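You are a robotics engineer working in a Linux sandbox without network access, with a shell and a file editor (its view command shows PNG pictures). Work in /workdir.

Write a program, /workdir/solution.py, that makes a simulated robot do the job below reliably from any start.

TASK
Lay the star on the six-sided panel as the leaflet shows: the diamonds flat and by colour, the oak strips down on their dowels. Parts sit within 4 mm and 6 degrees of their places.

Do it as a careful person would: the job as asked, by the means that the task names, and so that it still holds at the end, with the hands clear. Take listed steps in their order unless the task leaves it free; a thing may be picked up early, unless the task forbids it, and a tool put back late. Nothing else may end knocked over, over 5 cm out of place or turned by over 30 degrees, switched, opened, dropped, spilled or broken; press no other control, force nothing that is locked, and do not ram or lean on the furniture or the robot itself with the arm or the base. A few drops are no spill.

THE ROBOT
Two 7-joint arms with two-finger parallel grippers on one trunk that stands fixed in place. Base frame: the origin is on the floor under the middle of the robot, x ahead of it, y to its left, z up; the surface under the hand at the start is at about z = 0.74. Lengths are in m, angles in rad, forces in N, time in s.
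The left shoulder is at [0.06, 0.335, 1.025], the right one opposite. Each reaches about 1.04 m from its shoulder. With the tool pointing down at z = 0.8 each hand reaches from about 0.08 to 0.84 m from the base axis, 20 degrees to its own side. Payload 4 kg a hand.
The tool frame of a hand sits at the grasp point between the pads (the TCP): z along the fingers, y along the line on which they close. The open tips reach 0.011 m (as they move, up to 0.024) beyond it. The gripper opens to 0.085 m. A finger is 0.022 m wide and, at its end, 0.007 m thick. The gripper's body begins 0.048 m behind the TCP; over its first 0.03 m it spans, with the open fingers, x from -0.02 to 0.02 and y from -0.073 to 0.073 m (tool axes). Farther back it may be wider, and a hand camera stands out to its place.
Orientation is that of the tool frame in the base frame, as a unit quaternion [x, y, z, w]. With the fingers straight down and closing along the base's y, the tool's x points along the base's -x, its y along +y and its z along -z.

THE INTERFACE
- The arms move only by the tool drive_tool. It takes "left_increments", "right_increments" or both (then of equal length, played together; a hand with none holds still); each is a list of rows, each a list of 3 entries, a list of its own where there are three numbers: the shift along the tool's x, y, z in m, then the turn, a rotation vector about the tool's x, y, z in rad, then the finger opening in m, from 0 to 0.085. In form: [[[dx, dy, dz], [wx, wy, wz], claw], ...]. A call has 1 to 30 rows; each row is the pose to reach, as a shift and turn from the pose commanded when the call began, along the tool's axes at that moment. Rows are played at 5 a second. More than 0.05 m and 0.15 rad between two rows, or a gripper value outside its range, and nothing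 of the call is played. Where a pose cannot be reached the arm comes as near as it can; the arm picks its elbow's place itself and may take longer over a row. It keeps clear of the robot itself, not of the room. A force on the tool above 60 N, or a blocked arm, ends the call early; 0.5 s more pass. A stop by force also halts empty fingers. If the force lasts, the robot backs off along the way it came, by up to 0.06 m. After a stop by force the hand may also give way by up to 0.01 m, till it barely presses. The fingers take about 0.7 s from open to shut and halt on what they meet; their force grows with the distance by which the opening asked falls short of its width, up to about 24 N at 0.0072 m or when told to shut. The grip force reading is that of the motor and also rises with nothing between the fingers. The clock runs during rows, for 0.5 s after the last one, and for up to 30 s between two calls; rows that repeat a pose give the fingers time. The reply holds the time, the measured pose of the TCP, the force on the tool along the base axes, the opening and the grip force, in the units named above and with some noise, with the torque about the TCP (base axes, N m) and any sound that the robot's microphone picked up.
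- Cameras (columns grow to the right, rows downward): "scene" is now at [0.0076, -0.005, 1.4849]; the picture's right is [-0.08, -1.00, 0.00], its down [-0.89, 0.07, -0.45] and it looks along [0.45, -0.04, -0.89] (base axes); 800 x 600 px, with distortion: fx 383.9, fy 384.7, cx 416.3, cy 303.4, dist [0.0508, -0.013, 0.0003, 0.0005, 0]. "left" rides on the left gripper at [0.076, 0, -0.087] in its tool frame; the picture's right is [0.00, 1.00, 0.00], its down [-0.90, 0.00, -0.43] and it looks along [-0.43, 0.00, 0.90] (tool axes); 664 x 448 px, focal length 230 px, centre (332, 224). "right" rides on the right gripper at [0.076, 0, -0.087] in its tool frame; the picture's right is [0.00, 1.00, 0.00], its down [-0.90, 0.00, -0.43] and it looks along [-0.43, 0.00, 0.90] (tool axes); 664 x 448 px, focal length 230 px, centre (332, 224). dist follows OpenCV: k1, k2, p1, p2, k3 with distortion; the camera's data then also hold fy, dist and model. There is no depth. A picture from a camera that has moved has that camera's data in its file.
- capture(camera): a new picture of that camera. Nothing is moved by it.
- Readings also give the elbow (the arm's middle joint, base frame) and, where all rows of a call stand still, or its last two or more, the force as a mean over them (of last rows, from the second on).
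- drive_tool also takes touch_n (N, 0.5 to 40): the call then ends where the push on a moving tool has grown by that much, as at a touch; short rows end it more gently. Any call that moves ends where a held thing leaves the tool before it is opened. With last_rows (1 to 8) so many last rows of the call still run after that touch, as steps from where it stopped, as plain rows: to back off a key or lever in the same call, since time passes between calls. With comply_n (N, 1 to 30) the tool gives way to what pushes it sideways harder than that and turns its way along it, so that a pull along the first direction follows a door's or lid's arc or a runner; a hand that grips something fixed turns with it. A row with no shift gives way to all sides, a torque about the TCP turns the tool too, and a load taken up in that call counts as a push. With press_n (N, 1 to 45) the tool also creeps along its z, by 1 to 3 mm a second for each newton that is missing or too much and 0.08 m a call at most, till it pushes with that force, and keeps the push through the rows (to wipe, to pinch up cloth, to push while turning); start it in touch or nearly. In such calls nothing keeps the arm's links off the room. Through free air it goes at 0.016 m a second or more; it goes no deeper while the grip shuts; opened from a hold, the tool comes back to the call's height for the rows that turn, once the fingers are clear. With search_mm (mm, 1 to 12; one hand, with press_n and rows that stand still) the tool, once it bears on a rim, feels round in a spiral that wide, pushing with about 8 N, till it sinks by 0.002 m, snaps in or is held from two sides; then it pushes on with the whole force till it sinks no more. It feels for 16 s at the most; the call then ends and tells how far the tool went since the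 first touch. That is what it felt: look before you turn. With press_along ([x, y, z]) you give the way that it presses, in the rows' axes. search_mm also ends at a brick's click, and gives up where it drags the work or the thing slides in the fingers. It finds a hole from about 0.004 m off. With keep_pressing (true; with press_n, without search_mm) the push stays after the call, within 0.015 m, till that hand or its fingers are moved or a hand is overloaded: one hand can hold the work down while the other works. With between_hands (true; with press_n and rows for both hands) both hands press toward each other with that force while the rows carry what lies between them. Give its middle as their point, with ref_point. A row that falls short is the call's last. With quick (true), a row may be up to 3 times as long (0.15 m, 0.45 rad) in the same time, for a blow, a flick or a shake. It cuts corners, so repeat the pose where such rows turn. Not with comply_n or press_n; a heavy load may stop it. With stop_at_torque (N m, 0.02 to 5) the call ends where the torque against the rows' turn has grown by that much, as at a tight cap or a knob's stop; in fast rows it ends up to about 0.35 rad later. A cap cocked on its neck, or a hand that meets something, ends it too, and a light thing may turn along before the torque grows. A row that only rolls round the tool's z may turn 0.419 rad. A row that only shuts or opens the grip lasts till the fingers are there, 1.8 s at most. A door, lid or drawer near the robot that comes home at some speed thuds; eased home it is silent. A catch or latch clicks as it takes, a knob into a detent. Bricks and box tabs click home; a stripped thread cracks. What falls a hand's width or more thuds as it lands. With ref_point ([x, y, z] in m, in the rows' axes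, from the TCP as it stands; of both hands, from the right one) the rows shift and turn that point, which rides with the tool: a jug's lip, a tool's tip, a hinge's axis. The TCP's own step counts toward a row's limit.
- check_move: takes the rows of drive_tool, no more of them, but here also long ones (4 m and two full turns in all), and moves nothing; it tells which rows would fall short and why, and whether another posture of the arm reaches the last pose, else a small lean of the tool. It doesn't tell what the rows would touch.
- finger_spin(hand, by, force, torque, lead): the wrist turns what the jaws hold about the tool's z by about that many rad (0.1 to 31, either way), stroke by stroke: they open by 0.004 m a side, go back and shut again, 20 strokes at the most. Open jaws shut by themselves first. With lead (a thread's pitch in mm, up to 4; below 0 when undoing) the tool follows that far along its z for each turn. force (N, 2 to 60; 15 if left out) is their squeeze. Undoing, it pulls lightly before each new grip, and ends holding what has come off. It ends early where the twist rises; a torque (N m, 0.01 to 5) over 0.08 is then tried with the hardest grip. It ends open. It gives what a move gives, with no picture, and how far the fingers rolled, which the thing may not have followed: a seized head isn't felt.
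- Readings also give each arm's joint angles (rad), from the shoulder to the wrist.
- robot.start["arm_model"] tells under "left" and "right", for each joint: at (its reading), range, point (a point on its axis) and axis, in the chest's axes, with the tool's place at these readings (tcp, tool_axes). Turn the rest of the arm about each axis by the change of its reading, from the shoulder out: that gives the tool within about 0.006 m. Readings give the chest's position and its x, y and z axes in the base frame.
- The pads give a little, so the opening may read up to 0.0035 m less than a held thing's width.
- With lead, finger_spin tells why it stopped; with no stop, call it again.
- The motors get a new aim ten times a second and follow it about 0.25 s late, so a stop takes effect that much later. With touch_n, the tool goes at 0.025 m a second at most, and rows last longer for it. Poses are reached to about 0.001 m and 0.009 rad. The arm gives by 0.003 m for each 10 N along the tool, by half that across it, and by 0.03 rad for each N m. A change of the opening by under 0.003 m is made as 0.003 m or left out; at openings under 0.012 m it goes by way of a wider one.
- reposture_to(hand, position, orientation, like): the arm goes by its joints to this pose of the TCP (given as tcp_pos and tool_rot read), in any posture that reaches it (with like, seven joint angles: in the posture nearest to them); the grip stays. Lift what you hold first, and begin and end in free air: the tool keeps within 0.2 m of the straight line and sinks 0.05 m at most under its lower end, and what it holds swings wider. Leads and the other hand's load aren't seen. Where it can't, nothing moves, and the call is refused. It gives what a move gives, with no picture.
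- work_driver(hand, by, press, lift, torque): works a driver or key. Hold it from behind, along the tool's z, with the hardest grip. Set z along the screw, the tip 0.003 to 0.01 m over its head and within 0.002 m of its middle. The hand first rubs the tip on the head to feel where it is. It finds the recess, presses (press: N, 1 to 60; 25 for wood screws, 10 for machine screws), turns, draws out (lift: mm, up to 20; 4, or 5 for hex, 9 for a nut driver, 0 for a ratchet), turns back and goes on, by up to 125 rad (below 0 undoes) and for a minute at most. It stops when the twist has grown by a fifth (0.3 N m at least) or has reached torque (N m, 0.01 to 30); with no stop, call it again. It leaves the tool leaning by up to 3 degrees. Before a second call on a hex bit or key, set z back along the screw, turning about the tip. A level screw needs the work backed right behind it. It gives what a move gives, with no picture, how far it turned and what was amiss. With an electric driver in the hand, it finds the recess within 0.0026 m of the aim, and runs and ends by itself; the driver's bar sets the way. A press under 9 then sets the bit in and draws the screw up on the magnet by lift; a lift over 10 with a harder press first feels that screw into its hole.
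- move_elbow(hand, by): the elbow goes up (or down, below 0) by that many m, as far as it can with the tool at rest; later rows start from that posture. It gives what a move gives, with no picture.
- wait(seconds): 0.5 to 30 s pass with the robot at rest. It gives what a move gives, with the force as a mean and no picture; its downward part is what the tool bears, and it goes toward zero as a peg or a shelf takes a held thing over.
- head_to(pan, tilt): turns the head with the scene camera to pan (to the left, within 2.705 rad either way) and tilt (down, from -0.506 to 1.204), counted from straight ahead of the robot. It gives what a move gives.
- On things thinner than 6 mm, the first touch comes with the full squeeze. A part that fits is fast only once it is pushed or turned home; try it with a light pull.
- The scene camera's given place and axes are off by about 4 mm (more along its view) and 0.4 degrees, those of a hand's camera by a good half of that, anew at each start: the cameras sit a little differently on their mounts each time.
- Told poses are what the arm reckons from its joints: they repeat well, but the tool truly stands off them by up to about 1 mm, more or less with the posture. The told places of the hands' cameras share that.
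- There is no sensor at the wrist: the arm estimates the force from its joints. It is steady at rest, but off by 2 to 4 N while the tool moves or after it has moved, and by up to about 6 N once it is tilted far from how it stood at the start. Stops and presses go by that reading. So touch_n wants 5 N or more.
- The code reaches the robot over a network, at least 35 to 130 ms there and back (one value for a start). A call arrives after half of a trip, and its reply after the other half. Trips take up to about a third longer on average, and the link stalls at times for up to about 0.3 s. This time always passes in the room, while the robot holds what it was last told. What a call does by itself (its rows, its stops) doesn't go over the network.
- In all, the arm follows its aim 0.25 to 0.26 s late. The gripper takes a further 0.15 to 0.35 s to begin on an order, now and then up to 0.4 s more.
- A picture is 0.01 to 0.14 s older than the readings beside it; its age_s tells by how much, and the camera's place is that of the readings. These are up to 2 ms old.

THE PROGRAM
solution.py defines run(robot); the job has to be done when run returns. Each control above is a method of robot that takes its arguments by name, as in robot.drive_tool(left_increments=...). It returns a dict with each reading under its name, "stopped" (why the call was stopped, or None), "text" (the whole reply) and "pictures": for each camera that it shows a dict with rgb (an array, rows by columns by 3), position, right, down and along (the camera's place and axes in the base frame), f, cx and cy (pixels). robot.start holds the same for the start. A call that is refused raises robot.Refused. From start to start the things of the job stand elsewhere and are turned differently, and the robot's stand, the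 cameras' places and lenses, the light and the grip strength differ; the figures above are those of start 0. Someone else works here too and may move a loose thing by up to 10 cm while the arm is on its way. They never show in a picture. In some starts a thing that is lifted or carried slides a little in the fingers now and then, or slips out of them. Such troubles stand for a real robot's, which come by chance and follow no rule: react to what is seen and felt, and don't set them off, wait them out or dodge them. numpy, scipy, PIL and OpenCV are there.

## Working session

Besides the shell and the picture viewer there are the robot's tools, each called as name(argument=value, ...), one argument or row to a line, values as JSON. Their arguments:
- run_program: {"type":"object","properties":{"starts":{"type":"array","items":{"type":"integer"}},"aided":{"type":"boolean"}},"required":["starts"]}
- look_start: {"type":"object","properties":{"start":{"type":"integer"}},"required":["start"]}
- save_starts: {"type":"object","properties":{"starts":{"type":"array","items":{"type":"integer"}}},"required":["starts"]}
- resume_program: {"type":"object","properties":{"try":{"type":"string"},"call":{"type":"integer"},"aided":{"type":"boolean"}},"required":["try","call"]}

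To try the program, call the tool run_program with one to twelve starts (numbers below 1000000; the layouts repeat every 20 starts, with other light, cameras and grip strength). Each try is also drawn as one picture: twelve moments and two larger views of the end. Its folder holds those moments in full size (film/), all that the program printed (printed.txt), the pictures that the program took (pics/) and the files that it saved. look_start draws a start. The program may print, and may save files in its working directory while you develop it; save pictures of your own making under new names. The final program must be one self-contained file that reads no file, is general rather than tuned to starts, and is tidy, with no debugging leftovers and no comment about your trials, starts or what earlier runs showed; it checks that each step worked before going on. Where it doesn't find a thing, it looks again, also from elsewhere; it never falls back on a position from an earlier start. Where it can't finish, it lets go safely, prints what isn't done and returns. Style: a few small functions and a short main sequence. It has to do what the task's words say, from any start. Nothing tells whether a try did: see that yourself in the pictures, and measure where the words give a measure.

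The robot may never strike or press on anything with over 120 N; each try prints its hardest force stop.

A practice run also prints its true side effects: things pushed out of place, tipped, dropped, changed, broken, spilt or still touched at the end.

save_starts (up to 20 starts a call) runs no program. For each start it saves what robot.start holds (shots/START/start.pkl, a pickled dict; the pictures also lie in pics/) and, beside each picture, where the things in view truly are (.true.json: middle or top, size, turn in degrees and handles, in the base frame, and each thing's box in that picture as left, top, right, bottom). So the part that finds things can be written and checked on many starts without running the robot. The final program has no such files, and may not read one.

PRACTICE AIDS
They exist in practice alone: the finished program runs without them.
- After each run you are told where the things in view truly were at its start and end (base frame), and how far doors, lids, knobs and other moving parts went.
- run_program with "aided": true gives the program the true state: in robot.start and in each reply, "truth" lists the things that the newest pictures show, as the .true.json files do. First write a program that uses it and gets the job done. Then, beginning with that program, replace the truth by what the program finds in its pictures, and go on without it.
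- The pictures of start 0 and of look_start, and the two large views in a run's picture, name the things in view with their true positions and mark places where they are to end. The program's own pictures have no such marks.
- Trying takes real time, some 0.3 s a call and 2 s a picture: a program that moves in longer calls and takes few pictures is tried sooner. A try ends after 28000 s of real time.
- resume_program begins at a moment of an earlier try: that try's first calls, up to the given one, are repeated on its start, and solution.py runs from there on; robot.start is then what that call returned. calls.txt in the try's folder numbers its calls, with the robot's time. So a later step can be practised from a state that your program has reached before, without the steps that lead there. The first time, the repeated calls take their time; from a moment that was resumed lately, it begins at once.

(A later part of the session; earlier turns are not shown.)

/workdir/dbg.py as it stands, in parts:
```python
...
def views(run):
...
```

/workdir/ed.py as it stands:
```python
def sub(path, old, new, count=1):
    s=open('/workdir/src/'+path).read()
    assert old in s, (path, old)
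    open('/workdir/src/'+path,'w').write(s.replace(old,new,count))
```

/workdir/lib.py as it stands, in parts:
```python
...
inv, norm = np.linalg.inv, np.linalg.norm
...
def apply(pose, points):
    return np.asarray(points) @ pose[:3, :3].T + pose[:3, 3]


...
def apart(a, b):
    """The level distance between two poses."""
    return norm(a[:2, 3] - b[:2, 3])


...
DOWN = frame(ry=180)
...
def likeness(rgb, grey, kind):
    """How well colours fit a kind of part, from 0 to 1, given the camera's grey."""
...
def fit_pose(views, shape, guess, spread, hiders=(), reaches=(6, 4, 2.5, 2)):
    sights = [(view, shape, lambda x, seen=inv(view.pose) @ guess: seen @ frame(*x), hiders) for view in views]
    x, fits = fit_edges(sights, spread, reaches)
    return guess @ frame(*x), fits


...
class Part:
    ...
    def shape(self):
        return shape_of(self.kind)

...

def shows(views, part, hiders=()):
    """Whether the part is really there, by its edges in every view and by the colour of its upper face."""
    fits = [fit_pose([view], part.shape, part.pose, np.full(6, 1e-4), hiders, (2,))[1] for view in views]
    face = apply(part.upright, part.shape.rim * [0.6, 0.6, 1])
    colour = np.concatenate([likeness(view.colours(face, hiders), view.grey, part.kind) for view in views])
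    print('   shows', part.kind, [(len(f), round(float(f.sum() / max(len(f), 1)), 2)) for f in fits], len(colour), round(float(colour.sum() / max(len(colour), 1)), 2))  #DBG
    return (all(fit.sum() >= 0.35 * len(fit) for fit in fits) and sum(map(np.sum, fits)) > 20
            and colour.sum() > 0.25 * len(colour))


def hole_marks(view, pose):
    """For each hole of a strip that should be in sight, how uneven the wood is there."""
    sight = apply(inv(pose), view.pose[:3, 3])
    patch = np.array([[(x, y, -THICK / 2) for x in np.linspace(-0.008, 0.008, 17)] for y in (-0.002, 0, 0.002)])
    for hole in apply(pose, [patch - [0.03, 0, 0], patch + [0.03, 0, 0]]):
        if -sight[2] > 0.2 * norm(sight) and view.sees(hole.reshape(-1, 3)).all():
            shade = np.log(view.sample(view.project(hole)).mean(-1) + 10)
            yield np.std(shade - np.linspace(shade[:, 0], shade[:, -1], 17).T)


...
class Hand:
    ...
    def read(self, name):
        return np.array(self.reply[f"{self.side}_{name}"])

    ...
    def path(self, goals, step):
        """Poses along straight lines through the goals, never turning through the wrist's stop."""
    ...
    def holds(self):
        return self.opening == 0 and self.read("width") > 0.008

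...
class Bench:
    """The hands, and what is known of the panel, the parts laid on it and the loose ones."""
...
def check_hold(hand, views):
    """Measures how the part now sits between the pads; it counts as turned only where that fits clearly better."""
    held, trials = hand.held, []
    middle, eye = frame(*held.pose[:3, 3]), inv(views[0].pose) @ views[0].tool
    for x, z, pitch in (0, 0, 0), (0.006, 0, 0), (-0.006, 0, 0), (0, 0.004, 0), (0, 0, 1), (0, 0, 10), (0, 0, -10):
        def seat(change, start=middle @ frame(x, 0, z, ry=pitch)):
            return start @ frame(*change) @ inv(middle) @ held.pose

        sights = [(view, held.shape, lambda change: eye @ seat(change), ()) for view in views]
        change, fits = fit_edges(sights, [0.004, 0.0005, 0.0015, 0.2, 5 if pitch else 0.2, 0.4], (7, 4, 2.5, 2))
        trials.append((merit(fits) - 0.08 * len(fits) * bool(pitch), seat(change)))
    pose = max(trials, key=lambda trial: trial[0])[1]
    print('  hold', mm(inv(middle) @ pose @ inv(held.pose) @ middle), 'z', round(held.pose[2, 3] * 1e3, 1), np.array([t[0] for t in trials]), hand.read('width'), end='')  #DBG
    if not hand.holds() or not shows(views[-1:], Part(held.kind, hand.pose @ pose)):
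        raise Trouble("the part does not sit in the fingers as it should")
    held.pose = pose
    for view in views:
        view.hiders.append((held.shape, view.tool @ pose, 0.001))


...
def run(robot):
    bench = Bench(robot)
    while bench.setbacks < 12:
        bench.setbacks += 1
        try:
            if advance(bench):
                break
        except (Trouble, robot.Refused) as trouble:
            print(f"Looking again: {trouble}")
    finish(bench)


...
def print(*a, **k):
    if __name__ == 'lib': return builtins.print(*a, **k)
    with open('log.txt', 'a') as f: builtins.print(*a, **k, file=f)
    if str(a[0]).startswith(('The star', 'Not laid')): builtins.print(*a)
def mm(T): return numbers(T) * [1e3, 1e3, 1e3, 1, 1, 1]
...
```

View /workdir/pics/cols.png

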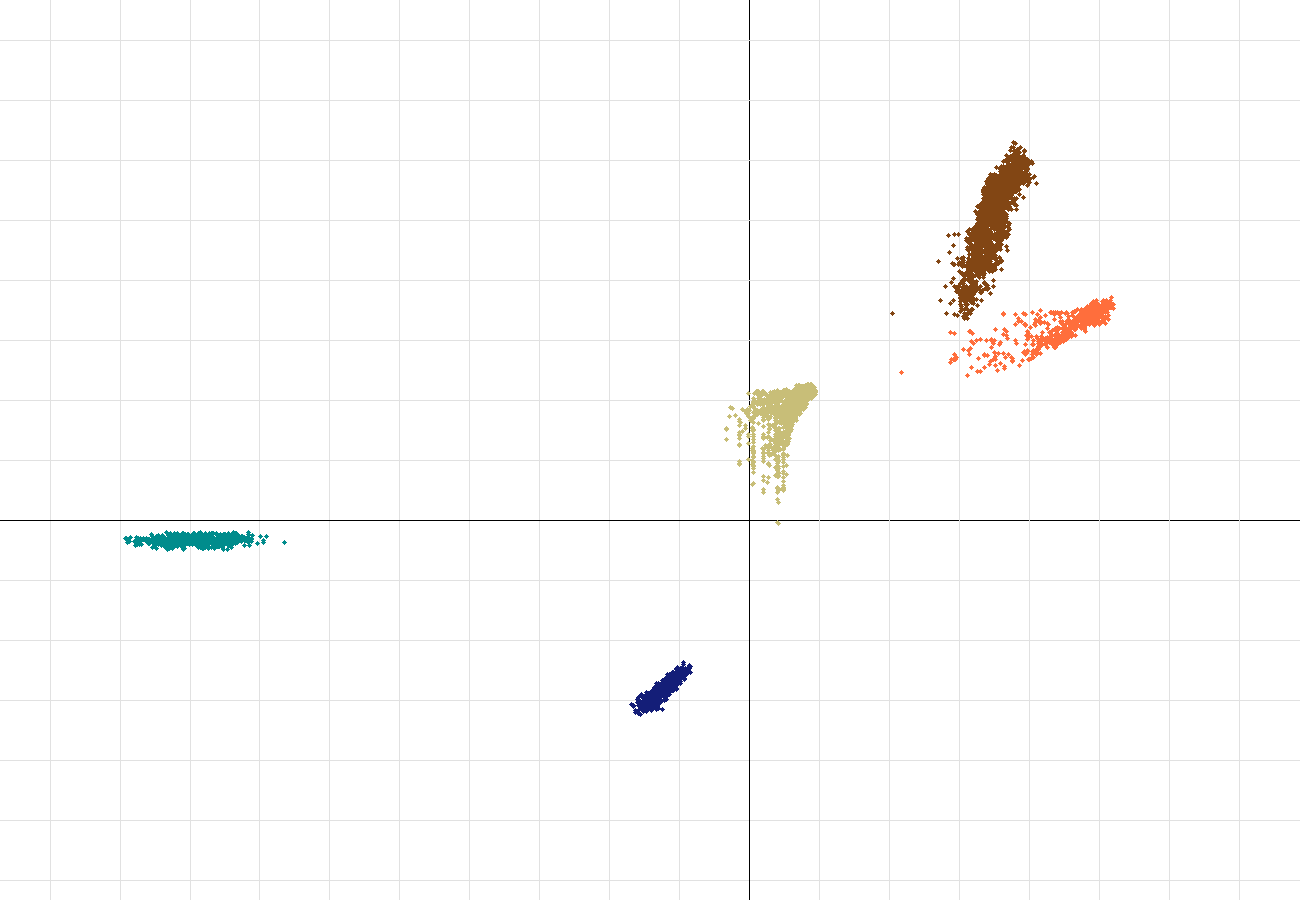

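```bash
cd /workdir; python3 - <<'E'
from ed import sub
s=open('src/c_parts.py').read()
a=s.index('def shows'); b=s.index('def hole_marks')
s=s[:a]+'''def has_edges(views, part, hiders=()):
    """Whether every view shows the part's edges where they should be."""
    fits = [fit_pose([view], part.shape, part.pose, np.full(6, 1e-4), hiders, (2,))[1] for view in views]
    print('   edges', part.kind, [(len(f), round(float(f.sum() / max(len(f), 1)), 2)) for f in fits], end='')  #DBG
    return all(fit.sum() >= 0.35 * len(fit) for fit in fits) and sum(map(np.sum, fits)) > 20


def shows(views, part, hiders):
    """Whether the part is really there, by its edges and by the colour of its upper face, glare apart."""
    face = apply(part.upright, part.shape.rim * [0.6, 0.6, 1])
    colours = [(view.colours(face, hiders), view.grey) for view in views]
    like = np.concatenate([likeness(rgb[rgb.max(1) < 250], grey, part.kind) for rgb, grey in colours])
    sharp = has_edges(views, part, hiders)  #DBG
    print(' colour', len(like), round(float(like.sum() / max(len(like), 1)), 2))  #DBG
    return sharp and like.sum() >= 0.2 * len(like)  #DBG
    return has_edges(views, part, hiders) and like.sum() >= 0.2 * len(like)


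'''+s[b:]
open('src/c_parts.py','w').write(s)
sub('f_handling.py',"not shows(views[-1:], Part(held.kind, hand.pose @ pose)):","not has_edges(views[-1:], Part(held.kind, hand.pose @ pose)):")
sub('f_handling.py',"    held.pose = pose\n    for view","    print()  #DBG\n    held.pose = pose\n    for view")
sub('g_main.py',"bench.setbacks < 12","bench.setbacks < 20")
sub('dev.py',"if str(a[0]).startswith","if a and str(a[0]).startswith")
E
sh build.sh; cat > exp4.py <<'E'

# practice only: drop carried parts on purpose
_move, _dice, _plan = Hand.move, None, {}
def move(self, *goals, step=0.04, dwell=1, **options):
    global _dice
    _dice = _dice or np.random.default_rng(int(abs(self.robot.start['left_tcp_pos'][0]) * 1e5))
    caller = sys._getframe(1).f_code.co_name
    if self.held and self.opening == 0 and caller == 'travel' and self.holds():
        poses = self.path(goals, step)
        near = [i for i, p in enumerate(poses) if apart(p, _plan['bench'].panel) < 0.15 and p[2, 3] > 0.81]
        if near and _dice.random() < (0.3 if len(poses) > 4 else 0.08):
            i = _dice.choice(near) if _dice.random() < 0.8 else _dice.integers(len(poses))
            _move(self, *poses[max(i - 2, 0):i + 1][:1], step=step, dwell=0) if i < 3 else _move(self, *poses[:i - 1][2::3], poses[i - 2], step=step, dwell=0)
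            self.opening = min(float(self.read('width')) + 0.01, 0.085)
            _move(self, *poses[max(i - 1, 0):i + 2], step=step, dwell=1)
            print('DROPPED', self.held.kind, mm(self.pose @ DOWN), mm(inv(_plan['bench'].panel) @ poses[i] @ self.held.pose)[:3])
            self.opening = 0.0
            _move(self, self.pose, dwell=3)
            self.reply['stopped'] = 'dropped on purpose'
            return False
    return _move(self, *goals, step=step, dwell=dwell, **options)
Hand.move = move
_init = Bench.__init__
def init(self, robot): _init(self, robot); _plan['bench'] = self
Bench.__init__ = init
E
cat lib.py exp4.py > solution.py; python3 -c "import solution"
cat > summ.py <<'E'
import sys,glob,re
for d in sorted(glob.glob(f'runs/{sys.argv[1]}_*'),key=lambda d:int(d.split('start')[1])):
    t=open(d+'/log.txt').read().splitlines()
    r=[l for l in t if l.startswith('ROUND')]
    last=r[-1] if r else ''
    cur=''; out=[]
    for i,l in enumerate(t):
        if l.startswith('ROUND'): cur=l.split()[2]
        if 'Looking again' in l:
            m=l.split('Looking again: ')[1]; m='SLIP' if 'left the tool' in m else 'drop' if 'on purpose' in m else m.replace('the ','')[:26]
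            out.append(f'{i+1}/{cur}:{m}')
        elif l.startswith('  drag') or l.startswith('  aside') and l.split()[1]!='0' or 'FELL' in l or 'Error' in l: out.append(f"{i+1}/{cur}:{'FELL' if 'FELL' in l else l.split()[0]}")
    print('==',d[5:],'rounds',len(r),last[last.find(' t '):last.find('[',last.find(' t '))],'|',t[-1][:100]); print('   ','; '.join(out)[:int(sys.argv[2]) if len(sys.argv)>2 else 700])
E
```

```text
(no output)
```

run_program(
  starts=[31,33,35,38,39,41,46,49],
)

```text
start 31: the program ran to its end; ended at 2101 s after 993 calls; force stops 0; side effects: none; picture: runs/023_start31/film.png
truly, at the start (base frame, m): oak edge strip middle [0.617, -0.343, 0.757], turned -90.0 degrees; oak edge strip middle [0.667, 0.036, 0.748], turned 88.0 degrees; oak edge strip middle [0.663, -0.482, 0.755], turned -179.0 degrees; oak edge strip middle [0.617, 0.227, 0.757], turned -90.0 degrees; oak edge strip middle [0.572, -0.413, 0.757], turned -90.0 degrees; oak edge strip middle [0.572, 0.157, 0.757], turned -90.0 degrees; teal diamond middle [0.523, -0.303, 0.757], turned -160.0 degrees; orange diamond middle [0.385, 0.162, 0.757], turned 1.0 degrees; blue diamond middle [0.506, 0.29, 0.757], turned 111.0 degrees; teal diamond middle [0.379, -0.555, 0.757], turned -86.0 degrees; orange diamond middle [0.313, 0.017, 0.755], turned -92.0 degrees; blue diamond middle [0.49, -0.418, 0.757], turned 3.0 degrees; cream diamond middle [0.348, -0.306, 0.757], turned -68.0 degrees; cream diamond middle [0.342, -0.419, 0.757], turned -112.0 degrees; cream diamond middle [0.365, 0.274, 0.757], turned -134.0 degrees; cream diamond middle [0.49, 0.067, 0.757], turned 5.0 degrees
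truly, at the end (base frame, m): oak edge strip middle [0.617, -0.343, 0.757], turned -90.0 degrees; oak edge strip middle [0.531, -0.214, 0.769], turned -154.0 degrees; oak edge strip middle [0.665, -0.482, 0.755], turned -180.0 degrees; oak edge strip middle [0.541, -0.056, 0.769], turned -33.0 degrees; oak edge strip middle [0.572, -0.413, 0.757], turned -90.0 degrees; oak edge strip middle [0.581, -0.138, 0.769], turned -93.0 degrees; teal diamond middle [0.523, -0.303, 0.757], turned -160.0 degrees; orange diamond middle [0.475, 0.111, 0.757], turned 60.0 degrees; blue diamond middle [0.51, -0.17, 0.769], turned 116.0 degrees; teal diamond middle [0.532, -0.136, 0.769], turned -4.0 degrees; orange diamond middle [0.512, -0.099, 0.769], turned -124.0 degrees; blue diamond middle [0.49, -0.418, 0.757], turned 3.0 degrees; cream diamond middle [0.555, -0.102, 0.769], turned -63.0 degrees; cream diamond middle [0.551, -0.173, 0.769], turned -124.0 degrees; cream diamond middle [0.461, -0.011, 0.764], turned 149.0 degrees; cream diamond middle [0.444, -0.268, 0.757], turned 131.0 degrees
Not laid: {'cream': 3, 'blue': 1, 'orange': 1, 'teal': 1, 'oak': 3}

start 33: the program ran to its end; ended at 1623 s after 763 calls; force stops 0; side effects: none; picture: runs/023_start33/film.png
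truly, at the start (base frame, m): oak edge strip middle [0.62, -0.269, 0.757], turned -103.0 degrees; oak edge strip middle [0.617, 0.087, 0.757], turned -90.0 degrees; oak edge strip middle [0.617, -0.483, 0.757], turned -90.0 degrees; oak edge strip middle [0.66, 0.307, 0.748], turned 139.0 degrees; oak edge strip middle [0.576, -0.397, 0.757], turned -99.0 degrees; oak edge strip middle [0.572, 0.157, 0.757], turned -90.0 degrees; teal diamond middle [0.49, -0.323, 0.757], turned -6.0 degrees; orange diamond middle [0.358, 0.164, 0.757], turned -134.0 degrees; blue diamond middle [0.532, 0.26, 0.757], turned -7.0 degrees; teal diamond middle [0.357, -0.514, 0.757], turned 146.0 degrees; orange diamond middle [0.346, 0.046, 0.757], turned 0.0 degrees; blue diamond middle [0.493, -0.433, 0.757], turned 32.0 degrees; cream diamond middle [0.332, -0.301, 0.757], turned 139.0 degrees; cream diamond middle [0.385, -0.418, 0.757], turned 4.0 degrees; cream diamond middle [0.343, 0.268, 0.757], turned -150.0 degrees; cream diamond middle [0.49, 0.067, 0.757], turned 5.0 degrees
truly, at the end (base frame, m): oak edge strip middle [0.579, -0.128, 0.769], turned -90.0 degrees; oak edge strip middle [0.617, 0.087, 0.757], turned -90.0 degrees; oak edge strip middle [0.534, -0.207, 0.769], turned -150.0 degrees; oak edge strip middle [0.66, 0.307, 0.748], turned 139.0 degrees; oak edge strip middle [0.592, -0.373, 0.757], turned -98.0 degrees; oak edge strip middle [0.533, -0.049, 0.769], turned -29.0 degrees; teal diamond middle [0.445, -0.127, 0.769], turned 0.0 degrees; orange diamond middle [0.509, -0.093, 0.769], turned -120.0 degrees; blue diamond middle [0.467, -0.092, 0.769], turned -60.0 degrees; teal diamond middle [0.529, -0.128, 0.769], turned 180.0 degrees; orange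 diamond middle [0.467, -0.165, 0.769], turned 60.0 degrees; blue diamond middle [0.509, -0.164, 0.769], turned 120.0 degrees; cream diamond middle [0.55, -0.092, 0.769], turned 120.0 degrees; cream diamond middle [0.476, -0.275, 0.769], turned 17.0 degrees; cream diamond middle [0.55, -0.164, 0.769], turned -120.0 degrees; cream diamond middle [0.488, -0.057, 0.769], turned 0.0 degrees
Not laid: {'teal': 1, 'cream': 2, 'oak': 3}

start 35: the program ran to its end; ended at 1642 s after 875 calls; force stops 0; side effects: none; picture: runs/023_start35/film.png
truly, at the start (base frame, m): oak edge strip middle [0.699, -0.085, 0.757], turned 128.0 degrees; oak edge strip middle [0.684, 0.22, 0.757], turned -100.0 degrees; oak edge strip middle [0.667, -0.283, 0.757], turned -90.0 degrees; oak edge strip middle [0.679, 0.473, 0.757], turned 102.0 degrees; oak edge strip middle [0.622, -0.213, 0.757], turned -90.0 degrees; oak edge strip middle [0.622, 0.338, 0.757], turned -89.0 degrees; teal diamond middle [0.54, -0.123, 0.757], turned -6.0 degrees; orange diamond middle [0.435, 0.362, 0.757], turned 1.0 degrees; blue diamond middle [0.555, 0.449, 0.757], turned 7.0 degrees; teal diamond middle [0.424, -0.299, 0.757], turned 146.0 degrees; orange diamond middle [0.408, 0.256, 0.757], turned 179.0 degrees; blue diamond middle [0.54, -0.218, 0.757], turned 3.0 degrees; cream diamond middle [0.402, -0.111, 0.757], turned -142.0 degrees; cream diamond middle [0.435, -0.218, 0.757], turned 4.0 degrees; cream diamond middle [0.41, 0.455, 0.757], turned 10.0 degrees; cream diamond middle [0.54, 0.267, 0.757], turned 5.0 degrees
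truly, at the end (base frame, m): oak edge strip middle [0.447, 0.072, 0.769], turned 90.0 degrees; oak edge strip middle [0.493, -0.007, 0.769], turned 150.0 degrees; oak edge strip middle [0.584, -0.007, 0.769], turned -150.0 degrees; oak edge strip middle [0.493, 0.152, 0.769], turned 30.0 degrees; oak edge strip middle [0.63, 0.073, 0.769], turned -90.0 degrees; oak edge strip middle [0.584, 0.152, 0.769], turned -30.0 degrees; teal diamond middle [0.581, 0.073, 0.769], turned 0.0 degrees; orange diamond middle [0.518, 0.036, 0.769], turned -120.0 degrees; blue diamond middle [0.561, 0.038, 0.769], turned -60.0 degrees; teal diamond middle [0.498, 0.072, 0.769], turned 0.0 degrees; orange diamond middle [0.56, 0.109, 0.769], turned -120.0 degrees; blue diamond middle [0.518, 0.109, 0.769], turned -60.0 degrees; cream diamond middle [0.602, 0.036, 0.769], turned -120.0 degrees; cream diamond middle [0.476, 0.108, 0.769], turned 60.0 degrees; cream diamond middle [0.601, 0.109, 0.769], turned -60.0 degrees; cream diamond middle [0.539, 0.0, 0.769], turned 0.0 degrees
The star is laid.

start 38: the program ran to its end; ended at 1444 s after 734 calls; force stops 0; side effects: none; picture: runs/023_start38/film.png
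truly, at the start (base frame, m): oak edge strip middle [0.661, -0.318, 0.755], turned 126.0 degrees; oak edge strip middle [0.632, 0.048, 0.757], turned 89.0 degrees; oak edge strip middle [0.649, -0.467, 0.757], turned -50.0 degrees; oak edge strip middle [0.614, 0.261, 0.757], turned 166.0 degrees; oak edge strip middle [0.572, -0.413, 0.757], turned -90.0 degrees; oak edge strip middle [0.572, 0.157, 0.757], turned -90.0 degrees; teal diamond middle [0.49, -0.323, 0.757], turned -6.0 degrees; orange diamond middle [0.363, 0.161, 0.757], turned 17.0 degrees; blue diamond middle [0.486, 0.273, 0.757], turned -45.0 degrees; teal diamond middle [0.384, -0.555, 0.757], turned -120.0 degrees; orange diamond middle [0.342, 0.03, 0.757], turned 2.0 degrees; blue diamond middle [0.49, -0.418, 0.757], turned 3.0 degrees; cream diamond middle [0.394, -0.315, 0.757], turned -95.0 degrees; cream diamond middle [0.385, -0.418, 0.757], turned 4.0 degrees; cream diamond middle [0.385, 0.257, 0.757], turned -2.0 degrees; cream diamond middle [0.49, 0.067, 0.757], turned 5.0 degrees
truly, at the end (base frame, m): oak edge strip middle [0.534, -0.208, 0.769], turned -150.0 degrees; oak edge strip middle [0.442, -0.05, 0.769], turned 30.0 degrees; oak edge strip middle [0.396, -0.129, 0.769], turned 90.0 degrees; oak edge strip middle [0.534, -0.05, 0.769], turned -30.0 degrees; oak edge strip middle [0.442, -0.209, 0.769], turned 150.0 degrees; oak edge strip middle [0.58, -0.129, 0.769], turned -90.0 degrees; teal diamond middle [0.446, -0.129, 0.769], turned 0.0 degrees; orange diamond middle [0.467, -0.165, 0.769], turned 60.0 degrees; blue diamond middle [0.51, -0.165, 0.769], turned -60.0 degrees; teal diamond middle [0.53, -0.129, 0.769], turned -180.0 degrees; orange diamond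 middle [0.509, -0.094, 0.769], turned 60.0 degrees; blue diamond middle [0.468, -0.092, 0.769], turned -60.0 degrees; cream diamond middle [0.551, -0.165, 0.769], turned -120.0 degrees; cream diamond middle [0.55, -0.093, 0.769], turned -60.0 degrees; cream diamond middle [0.489, -0.057, 0.769], turned 0.0 degrees; cream diamond middle [0.426, -0.165, 0.769], turned -60.0 degrees
The star is laid.

start 39: the program ran to its end; ended at 1521 s after 755 calls; force stops 0; side effects: none; picture: runs/023_start39/film.png
truly, at the start (base frame, m): oak edge strip middle [0.659, -0.121, 0.755], turned -61.0 degrees; oak edge strip middle [0.649, 0.207, 0.757], turned 86.0 degrees; oak edge strip middle [0.617, -0.333, 0.757], turned -90.0 degrees; oak edge strip middle [0.644, 0.415, 0.757], turned -40.0 degrees; oak edge strip middle [0.572, -0.263, 0.757], turned -90.0 degrees; oak edge strip middle [0.572, 0.307, 0.757], turned -90.0 degrees; teal diamond middle [0.508, -0.165, 0.757], turned 65.0 degrees; orange diamond middle [0.385, 0.312, 0.757], turned 1.0 degrees; blue diamond middle [0.487, 0.435, 0.757], turned -126.0 degrees; teal diamond middle [0.37, -0.389, 0.757], turned 152.0 degrees; orange diamond middle [0.351, 0.201, 0.757], turned 102.0 degrees; blue diamond middle [0.49, -0.268, 0.757], turned 3.0 degrees; cream diamond middle [0.375, -0.131, 0.757], turned -1.0 degrees; cream diamond middle [0.366, -0.26, 0.757], turned 7.0 degrees; cream diamond middle [0.37, 0.448, 0.757], turned -15.0 degrees; cream diamond middle [0.44, 0.2, 0.757], turned 118.0 degrees
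truly, at the end (base frame, m): oak edge strip middle [0.66, -0.121, 0.755], turned -61.0 degrees; oak edge strip middle [0.649, 0.207, 0.757], turned 86.0 degrees; oak edge strip middle [0.579, 0.023, 0.769], turned -90.0 degrees; oak edge strip middle [0.555, 0.243, 0.757], turned -170.0 degrees; oak edge strip middle [0.533, -0.056, 0.769], turned -150.0 degrees; oak edge strip middle [0.533, 0.102, 0.769], turned -30.0 degrees; teal diamond middle [0.53, 0.024, 0.769], turned 0.0 degrees; orange diamond middle [0.466, -0.013, 0.769], turned 60.0 degrees; blue diamond middle [0.509, -0.012, 0.769], turned -60.0 degrees; teal diamond middle [0.468, -0.125, 0.769], turned 107.0 degrees; orange diamond middle [0.509, 0.06, 0.769], turned 60.0 degrees; blue diamond middle [0.466, 0.06, 0.769], turned -60.0 degrees; cream diamond middle [0.488, -0.05, 0.769], turned 0.0 degrees; cream diamond middle [0.55, 0.059, 0.769], turned -60.0 degrees; cream diamond middle [0.469, 0.175, 0.757], turned 41.0 degrees; cream diamond middle [0.55, -0.013, 0.769], turned 60.0 degrees
Not laid: {'teal': 1, 'cream': 2, 'oak': 3}

start 41: the program ran to its end; ended at 1641 s after 817 calls; force stops 0; side effects: none; picture: runs/023_start41/film.png
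truly, at the start (base frame, m): oak edge strip middle [0.758, -0.186, 0.756], turned -178.0 degrees; oak edge strip middle [0.737, 0.303, 0.757], turned 50.0 degrees; oak edge strip middle [0.717, -0.283, 0.757], turned -90.0 degrees; oak edge strip middle [0.76, 0.455, 0.755], turned -112.0 degrees; oak edge strip middle [0.672, -0.213, 0.757], turned -90.0 degrees; oak edge strip middle [0.672, 0.357, 0.757], turned -90.0 degrees; teal diamond middle [0.601, -0.141, 0.757], turned 8.0 degrees; orange diamond middle [0.459, 0.372, 0.757], turned 10.0 degrees; blue diamond middle [0.648, 0.472, 0.757], turned 42.0 degrees; teal diamond middle [0.473, -0.337, 0.757], turned -169.0 degrees; orange diamond middle [0.485, 0.267, 0.757], turned -4.0 degrees; blue diamond middle [0.59, -0.218, 0.757], turned 3.0 degrees; cream diamond middle [0.485, -0.123, 0.757], turned -3.0 degrees; cream diamond middle [0.444, -0.224, 0.757], turned 166.0 degrees; cream diamond middle [0.504, 0.459, 0.757], turned -10.0 degrees; cream diamond middle [0.62, 0.255, 0.757], turned -82.0 degrees
truly, at the end (base frame, m): oak edge strip middle [0.759, -0.186, 0.756], turned -178.0 degrees; oak edge strip middle [0.634, 0.151, 0.769], turned -29.0 degrees; oak edge strip middle [0.717, -0.283, 0.757], turned -90.0 degrees; oak edge strip middle [0.761, 0.455, 0.755], turned -112.0 degrees; oak edge strip middle [0.634, -0.008, 0.769], turned -150.0 degrees; oak edge strip middle [0.68, 0.072, 0.769], turned -90.0 degrees; teal diamond middle [0.59, -0.073, 0.769], turned -8.0 degrees; orange diamond middle [0.61, 0.108, 0.769], turned 60.0 degrees; blue diamond middle [0.566, 0.107, 0.769], turned 121.0 degrees; teal diamond middle [0.63, 0.073, 0.769], turned 180.0 degrees; orange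 diamond middle [0.567, 0.035, 0.769], turned 60.0 degrees; blue diamond middle [0.61, 0.037, 0.769], turned -60.0 degrees; cream diamond middle [0.651, 0.108, 0.769], turned 120.0 degrees; cream diamond middle [0.651, 0.037, 0.769], turned -120.0 degrees; cream diamond middle [0.609, 0.188, 0.771], turned -19.0 degrees; cream diamond middle [0.623, 0.238, 0.757], turned -66.0 degrees
Not laid: {'teal': 1, 'cream': 2, 'oak': 3}

start 46: the program ran to its end; ended at 1291 s after 694 calls; force stops 0; side effects: none; picture: runs/023_start46/film.png
truly, at the start (base frame, m): oak edge strip middle [0.64, -0.279, 0.757], turned -55.0 degrees; oak edge strip middle [0.638, 0.04, 0.757], turned -94.0 degrees; oak edge strip middle [0.617, -0.433, 0.757], turned -90.0 degrees; oak edge strip middle [0.645, 0.289, 0.757], turned -118.0 degrees; oak edge strip middle [0.572, -0.363, 0.757], turned -90.0 degrees; oak edge strip middle [0.619, 0.156, 0.757], turned 24.0 degrees; teal diamond middle [0.49, -0.273, 0.757], turned -6.0 degrees; orange diamond middle [0.436, 0.231, 0.757], turned 104.0 degrees; blue diamond middle [0.509, 0.34, 0.757], turned -142.0 degrees; teal diamond middle [0.353, -0.463, 0.757], turned 79.0 degrees; orange diamond middle [0.362, 0.106, 0.757], turned 21.0 degrees; blue diamond middle [0.462, -0.365, 0.757], turned 16.0 degrees; cream diamond middle [0.341, -0.163, 0.757], turned 84.0 degrees; cream diamond middle [0.342, -0.313, 0.757], turned 115.0 degrees; cream diamond middle [0.344, 0.291, 0.757], turned 5.0 degrees; cream diamond middle [0.497, 0.1, 0.757], turned 58.0 degrees
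truly, at the end (base frame, m): oak edge strip middle [0.534, -0.157, 0.769], turned -150.0 degrees; oak edge strip middle [0.396, -0.079, 0.769], turned 90.0 degrees; oak edge strip middle [0.58, -0.078, 0.769], turned -90.0 degrees; oak edge strip middle [0.442, 0.001, 0.769], turned 30.0 degrees; oak edge strip middle [0.534, 0.001, 0.769], turned -30.0 degrees; oak edge strip middle [0.443, -0.158, 0.769], turned 150.0 degrees; teal diamond middle [0.53, -0.077, 0.769], turned 0.0 degrees; orange diamond middle [0.468, -0.115, 0.769], turned 60.0 degrees; blue diamond middle [0.469, -0.042, 0.769], turned -60.0 degrees; teal diamond middle [0.448, -0.078, 0.769], turned 0.0 degrees; orange diamond middle [0.51, -0.041, 0.769], turned 60.0 degrees; blue diamond middle [0.509, -0.112, 0.769], turned -60.0 degrees; cream diamond middle [0.551, -0.115, 0.769], turned 60.0 degrees; cream diamond middle [0.551, -0.041, 0.769], turned 120.0 degrees; cream diamond middle [0.489, -0.006, 0.769], turned 0.0 degrees; cream diamond middle [0.427, -0.114, 0.769], turned 120.0 degrees
The star is laid.

start 49: the program ran to its end; ended at 1579 s after 844 calls; force stops 0; side effects: none; picture: runs/023_start49/film.png
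truly, at the start (base frame, m): oak edge strip middle [0.722, -0.101, 0.757], turned -98.0 degrees; oak edge strip middle [0.758, 0.187, 0.756], turned -126.0 degrees; oak edge strip middle [0.766, -0.298, 0.748], turned -88.0 degrees; oak edge strip middle [0.733, 0.42, 0.757], turned -95.0 degrees; oak edge strip middle [0.672, -0.263, 0.757], turned -90.0 degrees; oak edge strip middle [0.672, 0.307, 0.757], turned -90.0 degrees; teal diamond middle [0.646, -0.166, 0.757], turned 2.0 degrees; orange diamond middle [0.461, 0.344, 0.757], turned -70.0 degrees; blue diamond middle [0.615, 0.427, 0.757], turned -159.0 degrees; teal diamond middle [0.485, -0.363, 0.757], turned 2.0 degrees; orange diamond middle [0.485, 0.217, 0.757], turned -4.0 degrees; blue diamond middle [0.59, -0.268, 0.757], turned 3.0 degrees; cream diamond middle [0.468, -0.205, 0.757], turned 0.0 degrees; cream diamond middle [0.485, -0.268, 0.757], turned 4.0 degrees; cream diamond middle [0.439, 0.437, 0.757], turned -3.0 degrees; cream diamond middle [0.611, 0.206, 0.757], turned 82.0 degrees
truly, at the end (base frame, m): oak edge strip middle [0.634, -0.057, 0.769], turned -150.0 degrees; oak edge strip middle [0.497, 0.023, 0.769], turned 89.0 degrees; oak edge strip middle [0.542, -0.057, 0.769], turned 150.0 degrees; oak edge strip middle [0.543, 0.102, 0.769], turned 29.0 degrees; oak edge strip middle [0.68, 0.022, 0.769], turned -90.0 degrees; oak edge strip middle [0.635, 0.101, 0.769], turned -31.0 degrees; teal diamond middle [0.547, 0.023, 0.769], turned 0.0 degrees; orange diamond middle [0.568, -0.013, 0.769], turned -120.0 degrees; blue diamond middle [0.611, -0.014, 0.769], turned -61.0 degrees; teal diamond middle [0.631, 0.022, 0.769], turned 0.0 degrees; orange diamond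 middle [0.61, 0.058, 0.769], turned 59.0 degrees; blue diamond middle [0.568, 0.058, 0.769], turned -60.0 degrees; cream diamond middle [0.652, -0.014, 0.769], turned 60.0 degrees; cream diamond middle [0.588, -0.049, 0.769], turned 0.0 degrees; cream diamond middle [0.651, 0.059, 0.769], turned -61.0 degrees; cream diamond middle [0.527, 0.058, 0.769], turned -120.0 degrees
The star is laid.
```

```bash
cd /workdir; python3 summ.py 023
```

```text
== 023_start31 rounds 58  t 2086.5 cpu 494  | Not laid: {'cream': 3, 'blue': 1, 'orange': 1, 'teal': 1, 'oak': 3}
    55/0:FELL; 141/4:drop; 163/4:drag; 183/4:drag; 204/4:drag; 223/4:part could not be made out; 259/4:part is not where it was; 278/4:drag; 298/4:drop; 318/4:drag; 337/4:drag; 356/4:part could not be made out; 379/4:drop; 397/4:part could not be made out; 417/4:drag; 440/4:drop; 455/4:part is not where it was; 523/6:fingers missed part; 596/7:FELL; 619/8:drop; 642/1:drag; 668/8:drop; 693/8:drop; 715/8:FELL; 717/8:fingers missed part; 718/8:FELL; 743/8:drop; 759/8:part is not where it was; 783/8:part could not be made out; 799/8:part is not where it was; 826/8:drop; 892/9:part is not where it was; 916/9:part could not be made out; 940/9:part could not be made out; 956/9:FELL; 957/9:hand did not 
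== 023_start33 rounds 42  t 1573.6 cpu 405  | Not laid: {'teal': 1, 'cream': 2, 'oak': 3}
    53/0:drop; 90/1:drop; 176/4:drop; 200/4:FELL; 295/8:part could not be made out; 310/8:part is not where it was; 362/9:drop; 472/11:SLIP; 530/11:FELL; 586/12:drop; 610/12:part is not where it was; 634/12:part could not be made out; 653/12:part is not where it was; 677/12:part could not be made out; 696/12:part is not where it was; 720/12:part is not where it was; 744/12:part is not where it was; 768/12:part could not be made out; 787/12:part is not where it was; 807/12:part is not where it was; 831/12:part is not where it was; 855/12:part could not be made out; 874/12:part is not where it was; 898/12:part is not where it was; 922/12:part is not where it was; 942/12:part is not where it was; 9
== 023_start35 rounds 38  t 1580.6 cpu 214  | The star is laid.
    57/0:FELL; 141/4:drop; 162/4:drop; 205/5:fingers missed part; 226/5:drop; 239/5:part is not where it was; 268/5:part would not go down; 271/5:drop; 298/5:drop; 319/5:drop; 349/5:part would not go down; 368/5:drag; 416/7:drop; 523/10:drop; 579/11:drop; 607/11:drop; 659/11:drop; 743/12:drop; 898/15:drop; 1003/17:drop
== 023_start38 rounds 33  t 1349.4 cpu 179  | The star is laid.
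    51/0:fingers missed part; 72/0:FELL; 152/3:SLIP; 219/5:drop; 237/5:drag; 259/6:drop; 395/9:part is not where it was; 425/9:FELL; 543/13:drop; 572/13:drop; 598/13:drag; 621/14:part is not where it was; 690/15:drop; 795/17:SLIP; 819/17:part is not where it was; 844/17:part is not where it was
== 023_start39 rounds 43  t 1477.3 cpu 363  | Not laid: {'teal': 1, 'cream': 2, 'oak': 3}
    49/0:part could not be made out; 86/1:drop; 126/2:drop; 146/2:drop; 222/1:part is not where it was; 241/4:SLIP; 260/4:drop; 304/5:drop; 377/7:drop; 400/7:drop; 567/12:part is held askew; 570/12:drop; 593/12:part could not be made out; 616/12:part could not be made out; 635/12:part is not where it was; 655/12:part is not where it was; 679/12:part is not where it was; 699/12:part is not where it was; 723/12:part is not where it was; 743/12:part is not where it was; 767/12:part is not where it was; 787/12:part is not where it was; 811/12:part is not where it was; 831/12:part is not where it was; 855/12:part is not where it was; 875/12:part is not where it was; 899/12:part is not where it was; 9
== 023_start41 rounds 51  t 1622.8 cpu 429  | Not laid: {'teal': 1, 'cream': 2, 'oak': 3}
    57/0:FELL; 74/1:drop; 97/1:FELL; 116/2:drop; 152/2:drop; 194/3:drop; 212/3:drop; 228/3:part could not be made out; 243/3:part could not be made out; 258/3:part could not be made out; 276/3:drop; 292/3:part could not be made out; 305/3:part could not be made out; 320/3:part could not be made out; 335/3:part could not be made out; 358/3:FELL; 485/8:FELL; 505/9:part could not be made out; 526/9:FELL; 528/9:fingers missed part; 529/9:FELL; 552/9:part is held askew; 583/9:FELL; 608/10:drop; 694/12:drop; 714/12:part is not where it was; 738/12:part is not where it was; 762/12:part is not where it was; 782/12:part is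 not where it was; 806/12:part could not be made out; 829/12:part could not be made
== 023_start46 rounds 30  t 1235.8 cpu 163  | The star is laid.
    52/0:drop; 181/5:drop; 227/6:drop; 304/8:drop; 325/8:drag; 351/9:drop; 374/9:drag; 398/7:drag; 424/9:drop; 446/9:drag; 472/10:drop; 611/13:part is not where it was; 743/16:drop
== 023_start49 rounds 37  t 1518.8 cpu 228  | The star is laid.
    58/0:FELL; 75/1:drop; 93/1:drop; 137/2:FELL; 160/3:FELL; 184/4:FELL; 209/5:FELL; 230/6:drop; 303/7:FELL; 354/9:drop; 438/11:drop; 528/13:drop; 556/13:drop; 585/13:drop; 613/13:drag; 643/13:drop; 699/13:drop; 821/14:drop; 852/14:drop
```

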